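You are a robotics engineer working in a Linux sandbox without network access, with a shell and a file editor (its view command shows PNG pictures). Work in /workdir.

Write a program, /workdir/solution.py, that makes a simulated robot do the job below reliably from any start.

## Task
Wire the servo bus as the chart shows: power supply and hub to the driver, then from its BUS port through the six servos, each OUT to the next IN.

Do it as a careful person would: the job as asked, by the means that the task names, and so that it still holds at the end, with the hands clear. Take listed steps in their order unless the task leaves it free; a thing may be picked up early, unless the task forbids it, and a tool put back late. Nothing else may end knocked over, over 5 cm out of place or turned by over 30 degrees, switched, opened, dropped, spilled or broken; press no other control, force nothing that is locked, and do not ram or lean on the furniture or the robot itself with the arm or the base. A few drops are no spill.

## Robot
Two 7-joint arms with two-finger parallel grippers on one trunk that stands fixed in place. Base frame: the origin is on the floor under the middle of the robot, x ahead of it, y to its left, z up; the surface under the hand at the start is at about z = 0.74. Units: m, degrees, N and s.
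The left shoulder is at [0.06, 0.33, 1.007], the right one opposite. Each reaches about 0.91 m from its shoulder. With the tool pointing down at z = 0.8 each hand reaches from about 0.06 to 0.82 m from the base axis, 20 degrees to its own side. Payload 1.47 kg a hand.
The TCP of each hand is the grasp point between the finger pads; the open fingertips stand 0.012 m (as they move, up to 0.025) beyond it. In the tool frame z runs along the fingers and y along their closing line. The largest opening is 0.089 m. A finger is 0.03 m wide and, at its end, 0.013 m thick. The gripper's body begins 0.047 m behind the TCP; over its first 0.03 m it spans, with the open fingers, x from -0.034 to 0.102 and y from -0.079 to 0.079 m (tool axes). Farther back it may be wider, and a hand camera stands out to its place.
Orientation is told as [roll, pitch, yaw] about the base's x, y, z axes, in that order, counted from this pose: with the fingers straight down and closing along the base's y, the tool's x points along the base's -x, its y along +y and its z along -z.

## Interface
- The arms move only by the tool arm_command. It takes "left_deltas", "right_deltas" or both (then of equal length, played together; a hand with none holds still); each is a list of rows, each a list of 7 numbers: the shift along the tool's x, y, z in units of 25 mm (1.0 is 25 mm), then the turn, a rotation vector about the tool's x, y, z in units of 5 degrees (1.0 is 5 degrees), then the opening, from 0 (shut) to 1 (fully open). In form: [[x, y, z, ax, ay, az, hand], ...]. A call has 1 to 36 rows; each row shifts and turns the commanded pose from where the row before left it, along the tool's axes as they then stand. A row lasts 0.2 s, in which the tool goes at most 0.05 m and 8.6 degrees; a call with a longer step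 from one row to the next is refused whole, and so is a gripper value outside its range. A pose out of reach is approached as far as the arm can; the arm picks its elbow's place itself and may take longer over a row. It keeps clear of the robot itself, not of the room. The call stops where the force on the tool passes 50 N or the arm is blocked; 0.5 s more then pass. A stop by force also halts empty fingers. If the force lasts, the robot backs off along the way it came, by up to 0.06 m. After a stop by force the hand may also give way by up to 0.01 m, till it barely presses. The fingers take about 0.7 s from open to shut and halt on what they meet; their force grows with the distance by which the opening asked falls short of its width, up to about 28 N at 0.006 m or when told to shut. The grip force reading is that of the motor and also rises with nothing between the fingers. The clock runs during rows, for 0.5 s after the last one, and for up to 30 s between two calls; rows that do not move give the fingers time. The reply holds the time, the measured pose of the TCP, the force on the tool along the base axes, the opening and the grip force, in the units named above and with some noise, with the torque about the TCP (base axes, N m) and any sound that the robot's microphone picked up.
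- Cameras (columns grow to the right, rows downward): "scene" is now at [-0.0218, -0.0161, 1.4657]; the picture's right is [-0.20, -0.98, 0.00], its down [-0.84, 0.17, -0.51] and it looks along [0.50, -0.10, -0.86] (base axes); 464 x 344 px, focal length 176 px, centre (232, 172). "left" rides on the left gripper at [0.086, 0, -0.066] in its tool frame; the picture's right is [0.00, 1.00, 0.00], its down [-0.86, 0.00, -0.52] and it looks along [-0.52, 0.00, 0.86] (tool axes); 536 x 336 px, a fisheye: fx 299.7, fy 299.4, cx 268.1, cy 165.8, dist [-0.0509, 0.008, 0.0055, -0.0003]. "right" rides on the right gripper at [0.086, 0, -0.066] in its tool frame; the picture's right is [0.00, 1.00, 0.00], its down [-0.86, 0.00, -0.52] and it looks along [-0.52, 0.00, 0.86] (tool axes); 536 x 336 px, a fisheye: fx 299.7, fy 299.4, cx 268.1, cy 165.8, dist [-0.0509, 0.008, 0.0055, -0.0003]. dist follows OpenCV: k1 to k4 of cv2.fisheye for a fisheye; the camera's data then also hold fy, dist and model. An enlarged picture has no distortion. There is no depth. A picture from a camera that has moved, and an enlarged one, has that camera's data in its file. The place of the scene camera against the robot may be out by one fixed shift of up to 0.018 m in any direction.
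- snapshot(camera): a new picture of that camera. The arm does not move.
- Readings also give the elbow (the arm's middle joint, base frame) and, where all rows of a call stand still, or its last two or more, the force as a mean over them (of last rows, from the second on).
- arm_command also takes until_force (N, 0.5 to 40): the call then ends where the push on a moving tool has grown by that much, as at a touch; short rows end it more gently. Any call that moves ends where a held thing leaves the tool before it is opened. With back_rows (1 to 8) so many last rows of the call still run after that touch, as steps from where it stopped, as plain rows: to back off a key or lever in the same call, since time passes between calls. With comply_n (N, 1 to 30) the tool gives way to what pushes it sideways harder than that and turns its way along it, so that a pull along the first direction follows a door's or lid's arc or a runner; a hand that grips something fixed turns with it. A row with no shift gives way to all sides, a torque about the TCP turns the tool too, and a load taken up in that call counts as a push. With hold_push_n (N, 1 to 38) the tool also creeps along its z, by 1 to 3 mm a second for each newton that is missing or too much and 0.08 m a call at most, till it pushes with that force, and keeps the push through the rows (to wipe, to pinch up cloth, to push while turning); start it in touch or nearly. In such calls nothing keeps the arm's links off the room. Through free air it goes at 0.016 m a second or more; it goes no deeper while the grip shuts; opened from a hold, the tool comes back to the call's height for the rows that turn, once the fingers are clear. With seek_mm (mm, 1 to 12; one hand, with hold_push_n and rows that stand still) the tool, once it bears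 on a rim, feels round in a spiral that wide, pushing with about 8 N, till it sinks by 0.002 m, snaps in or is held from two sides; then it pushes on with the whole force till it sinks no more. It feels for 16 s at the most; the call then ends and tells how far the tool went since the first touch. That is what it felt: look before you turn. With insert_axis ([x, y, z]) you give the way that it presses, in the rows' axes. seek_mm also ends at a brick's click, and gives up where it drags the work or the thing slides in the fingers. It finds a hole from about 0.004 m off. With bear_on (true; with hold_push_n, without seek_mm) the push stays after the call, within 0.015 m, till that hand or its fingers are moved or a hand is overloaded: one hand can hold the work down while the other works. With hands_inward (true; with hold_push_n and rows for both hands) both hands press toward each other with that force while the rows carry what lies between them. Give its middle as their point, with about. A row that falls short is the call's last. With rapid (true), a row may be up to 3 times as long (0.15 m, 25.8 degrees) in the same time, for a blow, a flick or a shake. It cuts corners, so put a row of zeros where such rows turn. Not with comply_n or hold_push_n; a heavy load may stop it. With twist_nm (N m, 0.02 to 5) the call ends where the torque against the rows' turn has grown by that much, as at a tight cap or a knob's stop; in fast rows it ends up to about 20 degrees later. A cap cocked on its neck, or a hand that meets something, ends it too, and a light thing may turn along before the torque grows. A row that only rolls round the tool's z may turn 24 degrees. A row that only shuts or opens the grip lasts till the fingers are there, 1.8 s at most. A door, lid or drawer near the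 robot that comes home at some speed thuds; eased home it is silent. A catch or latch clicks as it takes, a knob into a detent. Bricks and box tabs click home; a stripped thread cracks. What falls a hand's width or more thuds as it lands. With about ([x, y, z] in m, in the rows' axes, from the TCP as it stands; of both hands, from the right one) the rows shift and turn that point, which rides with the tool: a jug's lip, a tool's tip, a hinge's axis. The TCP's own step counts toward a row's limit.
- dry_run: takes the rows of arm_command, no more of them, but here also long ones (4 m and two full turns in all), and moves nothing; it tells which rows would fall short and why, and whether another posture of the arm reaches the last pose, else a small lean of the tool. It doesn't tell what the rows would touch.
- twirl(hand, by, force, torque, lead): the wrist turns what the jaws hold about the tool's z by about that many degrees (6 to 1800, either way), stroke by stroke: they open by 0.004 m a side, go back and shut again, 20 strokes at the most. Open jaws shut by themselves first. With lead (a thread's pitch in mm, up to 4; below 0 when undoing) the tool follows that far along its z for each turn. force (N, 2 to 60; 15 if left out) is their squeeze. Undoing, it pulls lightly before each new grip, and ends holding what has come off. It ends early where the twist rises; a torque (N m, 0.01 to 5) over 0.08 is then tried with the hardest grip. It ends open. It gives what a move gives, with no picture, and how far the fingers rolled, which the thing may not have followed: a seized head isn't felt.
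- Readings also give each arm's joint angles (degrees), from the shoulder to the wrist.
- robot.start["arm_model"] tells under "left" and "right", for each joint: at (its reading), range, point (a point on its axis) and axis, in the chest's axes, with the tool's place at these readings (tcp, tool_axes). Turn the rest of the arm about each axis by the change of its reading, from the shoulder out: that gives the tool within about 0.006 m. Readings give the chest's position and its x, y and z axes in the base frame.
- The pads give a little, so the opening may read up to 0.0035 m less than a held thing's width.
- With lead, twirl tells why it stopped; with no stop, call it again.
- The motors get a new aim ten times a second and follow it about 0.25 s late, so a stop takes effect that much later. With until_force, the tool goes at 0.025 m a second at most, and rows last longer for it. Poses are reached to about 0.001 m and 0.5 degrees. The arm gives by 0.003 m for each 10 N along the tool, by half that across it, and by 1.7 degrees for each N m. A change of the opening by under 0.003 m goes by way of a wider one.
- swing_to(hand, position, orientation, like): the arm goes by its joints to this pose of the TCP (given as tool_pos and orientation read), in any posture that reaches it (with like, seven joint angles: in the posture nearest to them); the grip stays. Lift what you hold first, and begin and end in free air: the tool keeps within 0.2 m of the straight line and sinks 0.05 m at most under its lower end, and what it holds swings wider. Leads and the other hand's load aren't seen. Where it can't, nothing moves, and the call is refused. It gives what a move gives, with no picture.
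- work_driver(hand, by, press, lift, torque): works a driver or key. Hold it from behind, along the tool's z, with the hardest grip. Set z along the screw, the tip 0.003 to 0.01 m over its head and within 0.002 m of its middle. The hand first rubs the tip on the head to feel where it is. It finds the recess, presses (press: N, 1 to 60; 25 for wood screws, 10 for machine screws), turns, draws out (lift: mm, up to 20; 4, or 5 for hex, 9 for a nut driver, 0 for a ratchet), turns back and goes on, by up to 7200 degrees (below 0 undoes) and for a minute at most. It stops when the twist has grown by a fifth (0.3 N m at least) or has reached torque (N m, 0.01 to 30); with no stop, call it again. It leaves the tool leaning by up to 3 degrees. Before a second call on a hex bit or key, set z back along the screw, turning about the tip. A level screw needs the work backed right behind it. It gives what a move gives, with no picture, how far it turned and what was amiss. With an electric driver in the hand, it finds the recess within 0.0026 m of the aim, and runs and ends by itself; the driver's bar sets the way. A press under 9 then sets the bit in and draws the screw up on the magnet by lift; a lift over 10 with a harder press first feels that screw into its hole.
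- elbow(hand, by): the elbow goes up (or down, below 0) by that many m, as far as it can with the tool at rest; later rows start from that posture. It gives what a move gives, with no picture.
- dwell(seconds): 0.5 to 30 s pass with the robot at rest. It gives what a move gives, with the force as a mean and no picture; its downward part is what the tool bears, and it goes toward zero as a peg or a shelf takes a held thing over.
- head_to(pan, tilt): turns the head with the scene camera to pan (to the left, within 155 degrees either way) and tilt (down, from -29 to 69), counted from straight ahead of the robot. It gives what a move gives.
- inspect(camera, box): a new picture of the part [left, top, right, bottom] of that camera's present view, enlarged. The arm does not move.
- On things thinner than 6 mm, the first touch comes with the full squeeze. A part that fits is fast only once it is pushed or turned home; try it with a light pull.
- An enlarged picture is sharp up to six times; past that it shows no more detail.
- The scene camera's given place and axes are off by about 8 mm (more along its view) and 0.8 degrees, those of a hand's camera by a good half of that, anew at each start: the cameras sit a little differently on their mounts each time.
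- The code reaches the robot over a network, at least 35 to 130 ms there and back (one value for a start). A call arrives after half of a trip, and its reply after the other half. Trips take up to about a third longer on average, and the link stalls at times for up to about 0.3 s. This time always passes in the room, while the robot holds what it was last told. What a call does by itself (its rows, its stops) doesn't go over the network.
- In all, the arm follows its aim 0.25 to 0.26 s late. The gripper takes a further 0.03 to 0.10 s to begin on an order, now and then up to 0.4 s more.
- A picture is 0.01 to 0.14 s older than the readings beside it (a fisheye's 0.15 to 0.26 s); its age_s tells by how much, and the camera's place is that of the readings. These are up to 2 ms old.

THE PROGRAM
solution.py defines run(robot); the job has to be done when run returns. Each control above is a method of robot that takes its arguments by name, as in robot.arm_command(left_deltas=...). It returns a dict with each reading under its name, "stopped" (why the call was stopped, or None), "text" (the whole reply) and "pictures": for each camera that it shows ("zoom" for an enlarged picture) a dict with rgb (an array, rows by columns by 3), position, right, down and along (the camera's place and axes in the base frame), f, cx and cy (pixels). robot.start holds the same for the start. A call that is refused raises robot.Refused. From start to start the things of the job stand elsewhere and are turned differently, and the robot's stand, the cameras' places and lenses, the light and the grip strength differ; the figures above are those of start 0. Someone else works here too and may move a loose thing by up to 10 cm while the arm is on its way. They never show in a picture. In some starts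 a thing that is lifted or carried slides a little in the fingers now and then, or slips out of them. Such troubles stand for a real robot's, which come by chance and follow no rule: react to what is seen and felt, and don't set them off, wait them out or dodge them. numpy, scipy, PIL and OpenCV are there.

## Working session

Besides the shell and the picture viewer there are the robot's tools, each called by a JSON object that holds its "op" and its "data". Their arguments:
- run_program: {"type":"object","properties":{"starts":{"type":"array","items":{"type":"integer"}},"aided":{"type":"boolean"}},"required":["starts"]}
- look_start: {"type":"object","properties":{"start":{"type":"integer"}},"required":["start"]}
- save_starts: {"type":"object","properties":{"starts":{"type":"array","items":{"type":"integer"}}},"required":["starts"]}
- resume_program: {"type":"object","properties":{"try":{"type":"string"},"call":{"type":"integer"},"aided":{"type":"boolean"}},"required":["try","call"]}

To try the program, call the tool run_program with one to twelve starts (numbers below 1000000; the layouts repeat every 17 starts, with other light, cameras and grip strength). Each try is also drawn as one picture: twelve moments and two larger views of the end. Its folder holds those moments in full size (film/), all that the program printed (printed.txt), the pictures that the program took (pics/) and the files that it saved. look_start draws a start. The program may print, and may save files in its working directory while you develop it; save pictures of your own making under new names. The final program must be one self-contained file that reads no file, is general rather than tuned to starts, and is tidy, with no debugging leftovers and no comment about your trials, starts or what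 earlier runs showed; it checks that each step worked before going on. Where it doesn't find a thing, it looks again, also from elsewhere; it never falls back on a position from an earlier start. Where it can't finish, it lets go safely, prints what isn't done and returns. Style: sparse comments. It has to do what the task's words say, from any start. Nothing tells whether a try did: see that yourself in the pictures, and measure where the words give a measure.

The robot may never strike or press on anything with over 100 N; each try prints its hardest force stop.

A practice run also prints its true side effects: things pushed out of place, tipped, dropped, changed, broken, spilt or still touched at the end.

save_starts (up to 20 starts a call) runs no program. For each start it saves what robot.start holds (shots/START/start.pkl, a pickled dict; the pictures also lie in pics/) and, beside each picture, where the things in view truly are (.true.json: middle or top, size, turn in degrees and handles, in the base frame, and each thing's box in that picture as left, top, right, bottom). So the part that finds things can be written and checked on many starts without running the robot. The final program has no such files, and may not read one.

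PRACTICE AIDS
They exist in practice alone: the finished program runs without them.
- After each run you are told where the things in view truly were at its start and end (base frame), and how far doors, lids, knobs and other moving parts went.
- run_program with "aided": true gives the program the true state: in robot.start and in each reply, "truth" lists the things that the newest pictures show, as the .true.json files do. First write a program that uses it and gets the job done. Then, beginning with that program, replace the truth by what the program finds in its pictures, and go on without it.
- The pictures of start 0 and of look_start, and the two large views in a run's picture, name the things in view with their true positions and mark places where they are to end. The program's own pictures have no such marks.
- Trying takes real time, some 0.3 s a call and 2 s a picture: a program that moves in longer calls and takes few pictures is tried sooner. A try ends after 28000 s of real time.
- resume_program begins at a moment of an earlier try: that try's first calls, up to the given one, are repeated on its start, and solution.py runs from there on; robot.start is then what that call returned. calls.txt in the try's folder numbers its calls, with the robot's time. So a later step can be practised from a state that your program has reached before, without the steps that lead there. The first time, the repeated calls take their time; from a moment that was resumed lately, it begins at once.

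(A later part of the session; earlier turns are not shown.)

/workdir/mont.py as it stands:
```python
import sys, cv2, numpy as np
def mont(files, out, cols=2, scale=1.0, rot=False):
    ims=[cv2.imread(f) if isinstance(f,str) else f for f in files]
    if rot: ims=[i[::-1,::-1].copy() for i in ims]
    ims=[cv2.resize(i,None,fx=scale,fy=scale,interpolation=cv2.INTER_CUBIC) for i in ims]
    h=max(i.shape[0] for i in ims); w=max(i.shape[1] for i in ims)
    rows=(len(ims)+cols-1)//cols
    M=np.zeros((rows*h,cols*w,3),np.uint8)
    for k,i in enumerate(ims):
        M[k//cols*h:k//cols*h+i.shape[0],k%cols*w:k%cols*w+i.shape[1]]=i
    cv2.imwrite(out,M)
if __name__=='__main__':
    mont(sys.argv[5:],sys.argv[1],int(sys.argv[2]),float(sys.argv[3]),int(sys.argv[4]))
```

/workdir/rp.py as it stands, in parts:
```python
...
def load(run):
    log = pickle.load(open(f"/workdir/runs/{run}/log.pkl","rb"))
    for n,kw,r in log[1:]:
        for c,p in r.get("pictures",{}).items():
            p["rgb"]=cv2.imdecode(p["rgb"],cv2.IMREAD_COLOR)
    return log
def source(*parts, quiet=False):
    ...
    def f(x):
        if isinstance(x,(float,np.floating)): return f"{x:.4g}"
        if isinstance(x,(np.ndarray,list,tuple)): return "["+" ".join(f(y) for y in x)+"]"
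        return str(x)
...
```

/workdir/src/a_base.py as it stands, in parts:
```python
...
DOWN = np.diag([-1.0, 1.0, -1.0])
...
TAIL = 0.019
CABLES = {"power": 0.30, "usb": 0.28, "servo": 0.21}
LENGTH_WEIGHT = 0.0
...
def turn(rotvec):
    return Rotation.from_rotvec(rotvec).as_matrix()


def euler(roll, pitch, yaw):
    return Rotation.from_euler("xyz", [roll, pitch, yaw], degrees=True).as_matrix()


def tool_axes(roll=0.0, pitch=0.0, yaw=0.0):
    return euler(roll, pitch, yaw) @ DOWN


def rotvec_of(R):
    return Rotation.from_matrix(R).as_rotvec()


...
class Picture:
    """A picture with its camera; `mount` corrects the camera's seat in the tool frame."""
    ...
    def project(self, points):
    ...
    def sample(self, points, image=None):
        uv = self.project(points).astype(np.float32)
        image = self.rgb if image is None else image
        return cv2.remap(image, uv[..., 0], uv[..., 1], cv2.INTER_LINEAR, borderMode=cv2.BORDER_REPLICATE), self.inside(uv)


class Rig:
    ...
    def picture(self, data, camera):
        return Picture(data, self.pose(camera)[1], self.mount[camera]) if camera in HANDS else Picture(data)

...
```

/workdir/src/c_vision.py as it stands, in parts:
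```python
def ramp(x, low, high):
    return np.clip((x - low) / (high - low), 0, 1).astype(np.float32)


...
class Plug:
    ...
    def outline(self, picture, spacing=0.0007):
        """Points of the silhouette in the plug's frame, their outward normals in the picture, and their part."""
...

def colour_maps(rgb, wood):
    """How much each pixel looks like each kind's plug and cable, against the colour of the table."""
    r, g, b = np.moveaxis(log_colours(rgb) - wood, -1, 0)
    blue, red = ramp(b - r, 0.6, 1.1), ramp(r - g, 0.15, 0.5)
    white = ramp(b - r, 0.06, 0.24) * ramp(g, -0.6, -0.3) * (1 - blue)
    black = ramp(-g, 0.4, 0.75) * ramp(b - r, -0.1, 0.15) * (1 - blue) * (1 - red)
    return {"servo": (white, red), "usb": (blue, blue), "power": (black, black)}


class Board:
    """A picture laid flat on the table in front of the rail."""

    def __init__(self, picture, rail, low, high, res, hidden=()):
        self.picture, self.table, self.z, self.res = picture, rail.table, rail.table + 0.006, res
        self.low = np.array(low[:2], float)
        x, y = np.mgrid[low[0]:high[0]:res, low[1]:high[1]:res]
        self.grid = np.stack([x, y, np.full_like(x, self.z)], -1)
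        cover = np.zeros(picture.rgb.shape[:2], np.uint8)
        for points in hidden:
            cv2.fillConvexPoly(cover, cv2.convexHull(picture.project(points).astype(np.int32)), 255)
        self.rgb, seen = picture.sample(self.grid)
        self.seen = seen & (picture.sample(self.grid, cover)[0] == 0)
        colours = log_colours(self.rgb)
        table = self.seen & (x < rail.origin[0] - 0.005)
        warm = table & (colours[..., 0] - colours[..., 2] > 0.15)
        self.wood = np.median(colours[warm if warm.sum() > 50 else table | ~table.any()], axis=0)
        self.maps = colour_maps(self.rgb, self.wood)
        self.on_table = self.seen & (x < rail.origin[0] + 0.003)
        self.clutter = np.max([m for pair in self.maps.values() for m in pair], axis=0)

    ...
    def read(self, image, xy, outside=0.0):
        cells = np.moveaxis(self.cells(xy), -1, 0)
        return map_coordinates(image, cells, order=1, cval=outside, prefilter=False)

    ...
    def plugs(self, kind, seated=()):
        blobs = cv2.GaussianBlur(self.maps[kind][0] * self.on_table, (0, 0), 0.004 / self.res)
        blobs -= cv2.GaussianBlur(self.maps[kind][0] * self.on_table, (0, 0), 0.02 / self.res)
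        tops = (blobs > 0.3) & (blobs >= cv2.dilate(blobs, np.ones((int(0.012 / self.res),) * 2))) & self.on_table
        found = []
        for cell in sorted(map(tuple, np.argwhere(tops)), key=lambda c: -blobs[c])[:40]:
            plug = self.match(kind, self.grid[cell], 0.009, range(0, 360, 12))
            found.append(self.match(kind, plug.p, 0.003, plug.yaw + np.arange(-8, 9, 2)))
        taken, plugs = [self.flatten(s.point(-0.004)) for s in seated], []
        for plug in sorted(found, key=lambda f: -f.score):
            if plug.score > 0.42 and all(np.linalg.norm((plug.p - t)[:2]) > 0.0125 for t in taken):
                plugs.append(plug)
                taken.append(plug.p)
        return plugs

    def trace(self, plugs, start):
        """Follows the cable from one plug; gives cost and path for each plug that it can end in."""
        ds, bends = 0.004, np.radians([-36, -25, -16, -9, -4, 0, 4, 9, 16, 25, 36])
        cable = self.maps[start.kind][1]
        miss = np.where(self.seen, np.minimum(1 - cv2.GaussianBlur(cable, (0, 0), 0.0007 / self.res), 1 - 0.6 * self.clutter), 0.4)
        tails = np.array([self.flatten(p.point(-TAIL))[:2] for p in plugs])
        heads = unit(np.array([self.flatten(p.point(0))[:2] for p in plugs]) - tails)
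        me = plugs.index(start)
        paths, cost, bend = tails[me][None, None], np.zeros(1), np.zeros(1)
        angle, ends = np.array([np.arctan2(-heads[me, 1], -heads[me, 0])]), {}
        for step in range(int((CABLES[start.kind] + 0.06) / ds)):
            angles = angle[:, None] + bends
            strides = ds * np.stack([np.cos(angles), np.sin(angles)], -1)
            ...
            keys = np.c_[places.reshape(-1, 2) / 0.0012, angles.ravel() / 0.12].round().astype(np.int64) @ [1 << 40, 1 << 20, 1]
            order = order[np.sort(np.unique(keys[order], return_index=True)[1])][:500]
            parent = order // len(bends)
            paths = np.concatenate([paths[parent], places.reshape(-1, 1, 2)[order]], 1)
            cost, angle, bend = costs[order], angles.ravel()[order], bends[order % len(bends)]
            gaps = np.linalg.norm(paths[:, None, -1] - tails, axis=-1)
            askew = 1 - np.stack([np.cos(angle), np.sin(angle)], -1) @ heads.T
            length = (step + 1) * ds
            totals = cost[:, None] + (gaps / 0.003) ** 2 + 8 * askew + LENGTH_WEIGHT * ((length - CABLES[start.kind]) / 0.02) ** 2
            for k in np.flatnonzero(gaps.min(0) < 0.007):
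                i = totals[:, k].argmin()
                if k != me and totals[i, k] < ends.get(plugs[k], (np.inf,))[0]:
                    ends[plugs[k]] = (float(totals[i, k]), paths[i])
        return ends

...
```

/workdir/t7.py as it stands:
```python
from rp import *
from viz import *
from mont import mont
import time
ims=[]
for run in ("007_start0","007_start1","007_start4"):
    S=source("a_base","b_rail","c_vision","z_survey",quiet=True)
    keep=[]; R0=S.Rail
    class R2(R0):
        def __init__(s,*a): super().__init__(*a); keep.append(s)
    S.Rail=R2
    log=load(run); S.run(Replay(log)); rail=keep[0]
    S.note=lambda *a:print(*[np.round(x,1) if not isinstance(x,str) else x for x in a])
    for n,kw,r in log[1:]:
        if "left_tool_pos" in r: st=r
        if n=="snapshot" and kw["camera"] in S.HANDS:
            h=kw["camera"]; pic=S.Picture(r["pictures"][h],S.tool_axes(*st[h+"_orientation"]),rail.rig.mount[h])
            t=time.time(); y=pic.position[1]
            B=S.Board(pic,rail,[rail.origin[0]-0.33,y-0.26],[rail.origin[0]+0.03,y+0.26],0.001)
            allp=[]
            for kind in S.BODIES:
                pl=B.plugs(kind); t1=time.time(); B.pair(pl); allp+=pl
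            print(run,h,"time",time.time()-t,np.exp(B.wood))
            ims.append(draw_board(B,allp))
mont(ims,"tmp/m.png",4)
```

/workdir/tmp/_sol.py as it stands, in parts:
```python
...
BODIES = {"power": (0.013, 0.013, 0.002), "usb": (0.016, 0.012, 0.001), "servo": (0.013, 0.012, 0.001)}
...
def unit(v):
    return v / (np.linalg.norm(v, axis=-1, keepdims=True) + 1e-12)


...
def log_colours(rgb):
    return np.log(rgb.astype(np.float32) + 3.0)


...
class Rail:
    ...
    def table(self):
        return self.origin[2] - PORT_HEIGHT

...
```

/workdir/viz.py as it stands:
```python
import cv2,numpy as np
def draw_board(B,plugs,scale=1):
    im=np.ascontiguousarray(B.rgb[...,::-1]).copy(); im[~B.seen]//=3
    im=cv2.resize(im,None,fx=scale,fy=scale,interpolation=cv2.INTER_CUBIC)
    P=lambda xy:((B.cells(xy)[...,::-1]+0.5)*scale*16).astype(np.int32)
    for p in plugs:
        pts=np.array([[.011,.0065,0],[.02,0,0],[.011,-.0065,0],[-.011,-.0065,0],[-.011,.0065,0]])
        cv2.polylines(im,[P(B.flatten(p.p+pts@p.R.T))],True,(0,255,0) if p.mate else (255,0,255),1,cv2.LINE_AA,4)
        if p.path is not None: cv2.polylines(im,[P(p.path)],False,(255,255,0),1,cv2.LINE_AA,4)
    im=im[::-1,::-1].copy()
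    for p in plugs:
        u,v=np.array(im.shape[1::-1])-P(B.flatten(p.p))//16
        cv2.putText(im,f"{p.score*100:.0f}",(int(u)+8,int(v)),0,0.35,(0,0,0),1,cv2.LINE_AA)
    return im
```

View /workdir/tmp/m.png

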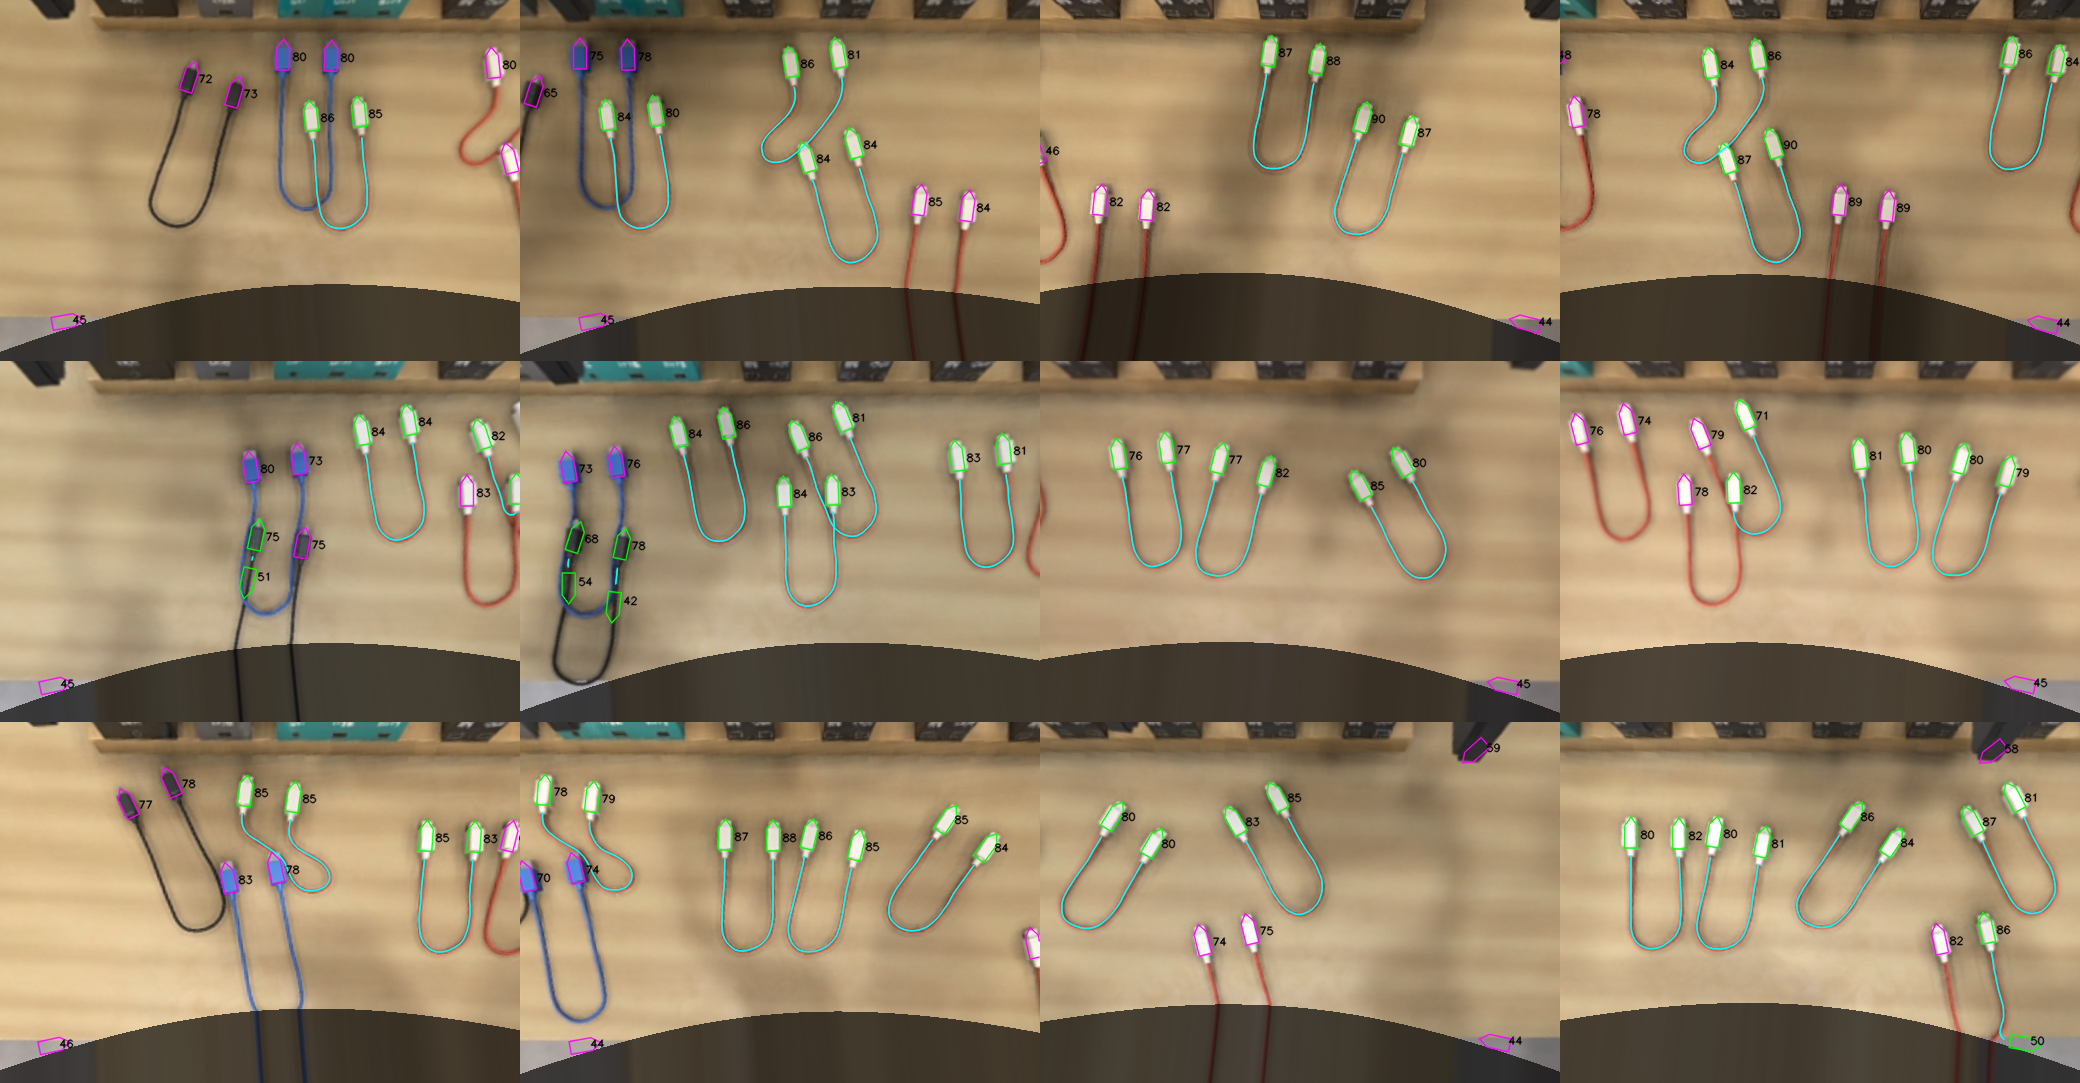

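```bash
cd /workdir && python3 - <<'EOF'
p='/workdir/src/c_vision.py'; s=open(p).read()
a=s.index("def colour_maps"); b=s.index("class Board")
s=s[:a]+'''def refine(picture, plug, spread, frame=None):
    """Fits the plug's outline to the picture's edges. `spread`: likely errors along and about the axes of `frame` (m, deg)."""
    frame = plug.R if frame is None else frame
    prior = np.r_[spread[:3], np.radians(spread[3:])]
    scale = picture.f / np.linalg.norm(plug.p - picture.position)
    colours = log_colours(picture.rgb)
    top = plug.p + np.array([[[x, y, 0.006] for x in np.linspace(-0.008, 0.008, 9)] for y in (-0.003, 0, 0.003)]) @ plug.R.T
    off = colours - np.median(picture.sample(top, colours)[0], axis=(0, 1))
    light = off.mean(2, keepdims=True)
    alike = np.exp(-(light[..., 0] / 0.7) ** 2 - ((off - light) ** 2).sum(2) / (0.45 if plug.kind == "usb" else 0.2) ** 2)
    layers = np.dstack([colours, alike]).astype(np.float32)
    random, mean, cover = np.random.default_rng(0), np.zeros(6), np.eye(6)

    def posed(v):
        return plug.p + (v[..., :3] * prior[:3]) @ frame.T, turn((v[..., 3:] * prior[3:]) @ frame.T) @ plug.R

    for blur, count in ((0.001, 3000), (0.001, 1000), (0.0006, 800), (0.0006, 600), (0.0003, 600), (0.0003, 500), (0.0002, 500), (0.0002, 500)):
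        image = cv2.GaussianBlur(layers, (0, 0), max(0.7, 0.7 * blur * scale))
        points, normals, _ = Plug(plug.kind, *posed(mean)).outline(picture)
        tries = random.multivariate_normal(mean, 1.5 * cover + 1e-5 * np.eye(6), count)
        tries[0] = mean
        p, R = posed(tries)
        pixels = picture.project(p[:, None] + points @ R.transpose(0, 2, 1)).astype(np.float32)
        step = (max(1.0, blur * scale) * normals).astype(np.float32)
        jump = np.subtract(*(cv2.remap(image, pixels + s, None, cv2.INTER_LINEAR, borderMode=cv2.BORDER_REPLICATE) for s in (-step, step)))
        edge = np.linalg.norm(jump[..., :3], axis=-1)
        fits = (edge / (edge + 0.3) + 0.6 * jump[..., 3]).mean(1)
        best = np.argsort(0.006 * (tries ** 2).sum(1) - fits)[:40]
        mean, cover = tries[best[:15]].mean(0), np.cov(tries[best].T)
    return Plug(plug.kind, *posed(mean), float(fits[best[0]]))


def colour_maps(colours):
    """How much each pixel looks like each kind's plug and cable, from its log colour against the table's."""
    r, g, b = np.moveaxis(colours, -1, 0)
    blue, red = ramp(b - r, 0.6, 1.1), ramp(r - g, 0.12, 0.38)
    white = ramp(b - r, 0.06, 0.24) * ramp(g, -0.4, -0.15) * (1 - blue)
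    black = ramp(-g, 0.35, 0.7) * ramp(b - r, -0.15, 0.1) * (1 - blue) * (1 - red)
    return {"servo": (white, red), "usb": (blue, ramp(b - r, 0.45, 0.85)), "power": (black, np.minimum(1.4 * black, 1))}


'''+s[b:]
s=s.replace('''        self.wood = np.median(colours[warm if warm.sum() > 50 else table | ~table.any()], axis=0)
        self.maps = colour_maps(self.rgb, self.wood)
''','''        colours -= np.median(colours[warm if warm.sum() > 50 else table | ~table.any()], axis=0)
        wood = (table & (np.ptp(colours, axis=2) < 0.12) & (colours[..., 1] > -0.7)).astype(np.float32)
        shade, share = (cv2.blur(m, (int(0.03 / res),) * 2) for m in (colours[..., 1] * wood, wood))
        self.maps = colour_maps(colours - (shade / (share + 0.02))[..., None])
''')
s=s.replace("plug.score > 0.42","plug.score > 0.5")
s=s.replace("np.minimum(1 - cv2.GaussianBlur(cable, (0, 0), 0.0007 / self.res), 1 - 0.6 * self.clutter)","np.minimum(1 - 1.2 * cv2.GaussianBlur(cable, (0, 0), 0.0007 / self.res), 1 - 0.6 * self.clutter).clip(0)")
open(p,'w').write(s)
p='/workdir/src/a_base.py'; s=open(p).read()
s=s.replace('CABLES = {"power": 0.30, "usb": 0.28, "servo": 0.21}','CABLES = {"power": 0.32, "usb": 0.32, "servo": 0.212}')
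open(p,'w').write(s)
EOF
sed -i 's/,np.exp(B.wood))/)/' t7.py; python3 t7.py | grep -v "len 2[01][28] margin [12][0-9]"; head -20 showlog.py; head -30 geo2.py
```

```text
pair [473.3 278.9] -16.0 [458.3 232.9] -16.0 cost 16.9 len 280 margin 11.1
pair [494.3 183.9] -2.0 [493.3 135.9] -2.0 cost 3.9 len 288 margin 24.1
007_start0 left time 2.983081102371216
pair [495.3 136.7] 2.0 [495.3 184.7] 2.0 cost 4.4 len 288 margin 23.6
pair [488.3 -26.3] 10.0 [497.3 -73.3] 10.0 cost 6.1 len 216 margin 21.9
007_start0 left time 3.582639455795288
007_start0 right time 2.0077033042907715
007_start0 right time 3.046084403991699
pair [643.5 163. ] 8.0 [650.5 115. ] 6.0 cost 2.5 len 284 margin 25.5
pair [619.5 -53. ] 0.0 [ 621.5 -102. ] -2.0 cost 1.9 len 208 margin 0.5
007_start1 left time 4.0067408084869385
pair [573.5 157.7] -14.0 [531.5 164.7] 180.0 cost 0.5 len 4 margin 3.3
pair [648.5 115.7] 8.0 [642.5 163.7] 10.0 cost 10.9 len 288 margin 17.1
pair [618.5 -51.3] 2.0 [ 620.5 -100.3] 2.0 cost 2.2 len 208 margin 0.1
pair [675.5 -66.3] 22.0 [ 694.5 -110.3] 22.0 cost 2.4 len 212 margin 0.1
007_start1 left time 4.996089696884155
007_start1 right time 1.9459586143493652
pair [677.5 -66.8] 22.0 [ 697.5 -110.8] 24.0 cost 4.4 len 216 margin 0.1
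pair [622.5 -99.8] 4.0 [620.5 -50.8] 4.0 cost 2.6 len 212 margin 0.1
007_start1 right time 3.514314889907837
pair [669. 437.] 24.0 [688. 393.] 24.0 cost 4.2 len 280 margin 23.8
007_start4 left time 2.9792020320892334
pair [603.  290.9] 14.0 [594.  339.9] 16.0 cost 3.6 len 284 margin 24.4
pair [653.  -78.1] -34.0 [ 626.  -118.1] -34.0 cost 2.2 len 216 margin 25.8
007_start4 left time 3.5214645862579346
007_start4 right time 2.1758687496185303
pair [ 543.  -213.8] 12.0 [ 432.  -246.8] -100.0 cost 5.1 len 92 margin 2.2
007_start4 right time 3.8279192447662354
import sys,pickle,cv2,numpy as np
from mont import mont
def show(log,idx,out,cols=3,scale=1.0,rot=True):
    ims=[]
    for i in idx:
        e=log[i]; im=e['pic']['rgb'][:,:,::-1]
        if rot and e['cam']!='scene': im=im[::-1,::-1]
        im=im.copy(); cv2.putText(im,f"{i} {e['tag']}",(4,16),0,0.5,(0,255,255),1); ims.append(im)
    mont(ims,out,cols,scale)
if __name__=='__main__':
    log=pickle.load(open(sys.argv[1],'rb'))
    if len(sys.argv)==2:
        for i,e in enumerate(log): print(i,e['tag'],e['cam'],e['pic']['rgb'].shape,e['pic']['f'])
    else:
        show(log,[int(x) for x in sys.argv[4:]],'tmp/a.png',int(sys.argv[2]),float(sys.argv[3]))
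from geo1 import *
from scipy.ndimage import map_coordinates
def corrected(e,he):
    c=dict(e['pic']); h=e['cam']; Rt=rpy2R(e['state'][h+'_orientation'])
    Q=Rot.from_rotvec(Rt@he[3:6]).as_matrix()
    c['position']=c['position']+Rt@he[:3]
    for k in('right','down','along'): c[k]=Q@c[k]
    return c
def templ(w,h,res,round_=False,t=0.0006):
    ny=int((w/2+0.0012)/res); nz=int((h/2+0.0012)/res)
    Z,Y=np.mgrid[-nz:nz+1,-ny:ny+1]*res
    d=np.hypot(Y,Z)-w/2 if round_ else np.maximum(abs(Y)-w/2,abs(Z)-h/2)
    s=t*0.6; T=(1-(d/s)**2)*np.exp(-d**2/2/s**2)
    T=T-T.mean(); return (T/np.abs(T).sum()).astype(np.float32)
def find(c,x,y0,z0,w,h,hy,hz,round_=False,res=1e-4):
    im=rect(c,x,y0,z0,hy+w/2+0.0013,hz+h/2+0.0013,res).min(2).astype(np.float32)
    T=templ(w,h,res,round_)
    S=cv2.matchTemplate(im,T,cv2.TM_CCOEFF_NORMED)
    i,j=np.unravel_index(S[1:-1,1:-1].argmax(),(S.shape[0]-2,S.shape[1]-2)); i+=1;j+=1
    di=(S[i-1,j]-S[i+1,j])/2/(S[i-1,j]-2*S[i,j]+S[i+1,j]); dj=(S[i,j-1]-S[i,j+1])/2/(S[i,j-1]-2*S[i,j]+S[i,j+1])
    return np.array([x,y0+hy+w/2+0.0013-(j+dj+T.shape[1]//2)*res,z0+hz+h/2+0.0013-(i+di+T.shape[0]//2)*res]),S[i,j]
if __name__=='__main__':
  for ids,y0 in (((1,2,3,4,5,6,7,8,9),0.02),(range(33,40),-0.17)):
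    he=np.zeros(6); P=np.array([[0.528,y0+0.014,0.768],[0.528,y0-0.014,0.768]]); w,h=0.0114,0.0062
    for it in range(4):
        obs=[]
        for i in ids:
            c=corrected(log[i],he)
            for k in range(2):
                p,s=find(c,*P[k],w,h,0.012 if it<2 else 0.002,0.012 if it<2 else 0.002)
```

```bash
cd /workdir && sed -i 's/CABLES = {"power": 0.32, "usb": 0.32, "servo": 0.212}/CABLES = {"power": 0.280, "usb": 0.286, "servo": 0.212}/; /LENGTH_WEIGHT = 0.0/d' src/a_base.py && sed -i 's/LENGTH_WEIGHT \* ((length - CABLES\[start.kind\]) \/ 0.02) \*\* 2/((length - CABLES[start.kind]) \/ 0.014) ** 2/' src/c_vision.py && cat >> viz.py <<'EOF'
def draw_fit(pic,plug,im=None,col=(0,255,0)):
    im=np.ascontiguousarray(pic.rgb[...,::-1]).copy() if im is None else im
    pts,n,_=plug.outline(pic); uv=pic.project(plug.p+pts@plug.R.T)
    for (u,v),k in zip(uv,n): cv2.circle(im,(int(u*16),int(v*16)),20,col,-1,cv2.LINE_AA,4)
    return im
EOF
cat > t8.py <<'EOF'
from rp import *
from viz import *
from mont import mont
import time
S=source("a_base","b_rail","c_vision",quiet=True)
he=np.array([4.2, -0.5, -4.8, 5, 2, 3]) * 1e-3
ims=[]
for run,kind in (("005_start0","power"),("006_start0","servo")):
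    log=pickle.load(open(f"runs/{run}/log.pkl","rb"))
    for i,e in enumerate(log):
        if e["cam"]!="left" or e["pic"]["f"]<1000: continue
        st=e["state"]; R=S.tool_axes(*st["left_orientation"]); P=np.array(st["left_tool_pos"])
        if st["left_opening"]>0.015: continue
        pic=S.Picture(e["pic"],R,he)
        out=[]
        for d,tilt in (([0,0,0],0),([0.003,0,0.002],8),([-0.003,0,-0.002],-8)):
            pl=S.Plug(kind,P+R@(np.array([-0.007,0,0.0205])+d),R@S.DOWN@S.euler(0,tilt,0))
            t=time.time(); f=S.refine(pic,pl,[0.004,0.001,0.003,1.5,10,1.5]); t=time.time()-t
            Rl=(R@S.DOWN).T@f.R
            out.append(f"{np.round(R.T@(f.p-P)*1000,1)} {np.round(np.degrees(S.rotvec_of(Rl)),1)} {f.score:.2f}")
        print(i,e["tag"][:10],*out,f"{t:.2f}s")
        if len(ims)<8 or kind=="servo" and len(ims)<15: ims.append(draw_fit(pic,f)[::-1,::-1].copy())
mont(ims[:3]+ims[-5:],"tmp/m.png",4,0.8)
EOF
python3 t8.py
```

```text
1 gripped [-6.6  0.8 20.3] [ 0.3  2.6 -0.2] 0.62 [-6.6  0.8 20.3] [ 0.2  2.7 -0.2] 0.63 [-6.4  0.7 20.2] [-0.1  2.6 -0.1] 0.60 0.40s
3 lifted [-12.1  -0.1  25.9] [ 0.9 -3.4 -1.7] 0.56 [-12.4  -0.2  25.9] [-0.4 -4.2 -2.1] 0.59 [-12.6  -0.1  26. ] [-0.1 -4.8 -2. ] 0.57 0.44s
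5 pre [-6.6  0.7 20.2] [-0.4  2.8 -0.2] 0.62 [-7.2  0.7 20.7] [ 0.6  2.9 -0.2] 0.64 [-7.4  0.6 20.9] [ 0.2  2.1 -0.2] 0.67 0.42s
6 in [-6.7  0.7 20.4] [ 0.8  5.4 -0.2] 0.61 [-4.2  1.  17.9] [0.  5.4 1. ] 0.59 [-9.   0.5 16.4] [ -0.3 -29.2  -0.6] 0.65 0.43s
0 pre [-13.7  -0.4  23.9] [1.  0.3 0.4] 0.67 [-13.2  -0.5  23.5] [ 0.9  0.2 -0.3] 0.67 [-13.5  -0.5  23.7] [1.  0.6 0.1] 0.68 0.43s
1 after tria [-12.8  -0.2  23.7] [ 1.   4.6 -0.1] 0.67 [-12.7  -0.2  23.6] [ 0.9  4.5 -0. ] 0.67 [-12.8  -0.2  23.7] [ 1.1  4.5 -0.1] 0.67 0.42s
2 seek [-12.3  -0.6  24.2] [ 1.   8.8 -0.3] 0.64 [-11.6  -0.6  25.1] [ 0.4  4.4 -0.9] 0.67 [-10.1  -0.4  23.1] [ 1.   6.6 -0.7] 0.64 0.43s
3 pulled [-12.9  -0.1  24. ] [ 1.3  4.3 -0.2] 0.66 [-12.8  -0.2  23.8] [ 0.9  4.6 -0.5] 0.65 [-12.5  -0.3  23.1] [ 1.   1.8 -1.3] 0.65 0.43s
```

View /workdir/tmp/m.png

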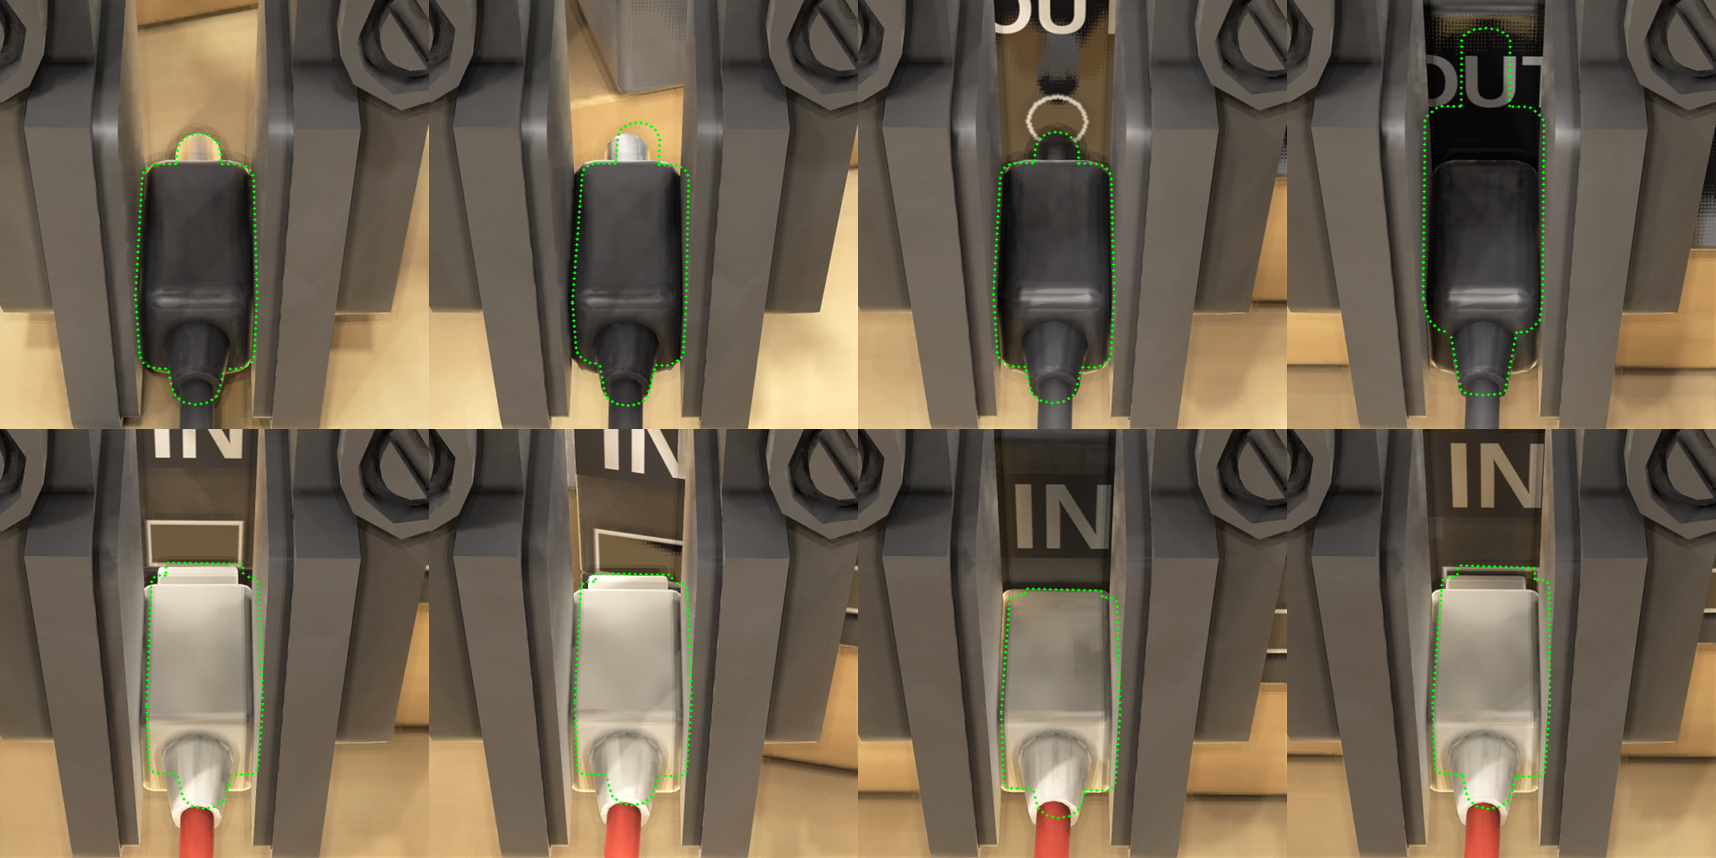

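```bash
cd /workdir && python3 - <<'EOF'
p='/workdir/src/c_vision.py'; s=open(p).read()
s=s.replace("def refine(picture, plug, spread, frame=None):","def refine(picture, plug, spread, frame=None, flanks=1.0):")
s=s.replace('''        points, normals, _ = Plug(plug.kind, *posed(mean)).outline(picture)
''','''        points, normals, part = Plug(plug.kind, *posed(mean)).outline(picture)
        weights = np.where((part == 0) & (abs(points[:, 1]) > BODIES[plug.kind][0] / 2 - 0.0006), flanks, 1.0)
''')
s=s.replace("fits = (edge / (edge + 0.3) + 0.6 * jump[..., 3]).mean(1)","fits = (edge / (edge + 0.15) + 0.3 * jump[..., 3]) @ weights / weights.sum()")
open(p,'w').write(s)
EOF
cat > t8.py <<'EOF'
from rp import *
from viz import *
from mont import mont
import time
S=source("a_base","b_rail","c_vision",quiet=True)
he=pickle.load(open('tmp/he0.pkl','rb'))['left'][:6]
ims=[]
for run,kind in (("005_start0","power"),("006_start0","servo")):
    log=pickle.load(open(f"runs/{run}/log.pkl","rb"))
    for i,e in enumerate(log):
        if e["cam"]!="left" or e["pic"]["f"]<1000: continue
        st=e["state"]; R=S.tool_axes(*st["left_orientation"]); P=np.array(st["left_tool_pos"])
        if st["left_opening"]>0.015: continue
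        pic=S.Picture(e["pic"],R,he)
        out=[]
        for d,tilt in (([0,0,0],0),([0.002,0,0.002],8),([-0.002,0,-0.002],-8)):
            pl=S.Plug(kind,P+R@(np.array([-0.007,0,0.0205])+d),R@S.DOWN@S.euler(0,tilt,0))
            if not out: p0=pl
            ray=S.unit(pl.p-pic.position); side=pl.R[:,1]; fr=np.c_[ray,side,np.cross(ray,side)]
            t=time.time(); f=S.refine(pic,pl,[0.001,0.001,0.003,0.5,8,0.5],fr,0.0); t=time.time()-t
            Rl=(R@S.DOWN).T@f.R
            out.append(f"{np.round(R.T@(f.p-P)*1000,1)} {np.round(np.degrees(S.rotvec_of(Rl)),1)} {f.score:.2f}")
        print(i,e["tag"][:10],*out,f"{t:.2f}s")
        ims.append(draw_fit(pic,f,draw_fit(pic,p0,col=(255,0,255)))[::-1,::-1][80:,100:436].copy())
mont(ims,"tmp/m.png",4,1.2)
EOF
python3 t8.py
```

```text
1 gripped [-6.9  0.1 21.1] [0.  2.  0.2] 0.75 [-7.   0.1 21.2] [0.1 2.3 0.2] 0.77 [-7.   0.1 21.2] [-0.1  1.9  0.2] 0.75 0.41s
3 lifted [-6.4 -0.2 21.1] [-0.   2.2  0.2] 0.77 [-6.4 -0.2 21. ] [0.  2.4 0.2] 0.79 [-6.6 -0.2 21.2] [0.  2.1 0.2] 0.77 0.41s
5 pre [-6.6 -0.1 20.7] [0.  2.4 0.2] 0.80 [-6.4 -0.2 20.4] [0.1 2.9 0.1] 0.80 [-6.9 -0.2 20.9] [-0.1  1.8  0.3] 0.77 0.44s
6 in [-5.9 -0.2 20.8] [0.3 6.3 0. ] 0.66 [-5.6 -0.2 20.3] [-0.1  6.6  0.1] 0.65 [-9.6  0.2 16.9] [  0.2 -24.5   0.1] 0.62 0.45s
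0 pre [-7.8 -0.3 18.7] [-0.   3.9 -0.3] 0.72 [-7.9 -0.3 18.8] [ 0.   3.8 -0.3] 0.71 [-7.9 -0.5 20.9] [-0.  -3.2  0.3] 0.81 0.42s
1 after tria [-7.7  0.  19.7] [-0.1  6.3 -0.3] 0.68 [-8.  -0.3 19.9] [-0.   6.7 -0. ] 0.64 [-7.9 -0.1 19.8] [ 0.1  6.7 -0.2] 0.67 0.45s
2 seek [-6.5 -1.  20.3] [0.  7.8 0.1] 0.76 [-5.9 -1.1 19.6] [-0.   8.5 -0.2] 0.77 [-6.4 -1.  20.2] [-0.1  7.8  0.1] 0.78 0.42s
3 pulled [-7.4  0.4 19.4] [ 0.1  6.8 -0.3] 0.70 [-7.6  0.4 19.6] [ 0.1  6.9 -0.3] 0.70 [-7.1 -0.  20.7] [-0.   1.8  0.1] 0.85 0.41s
```

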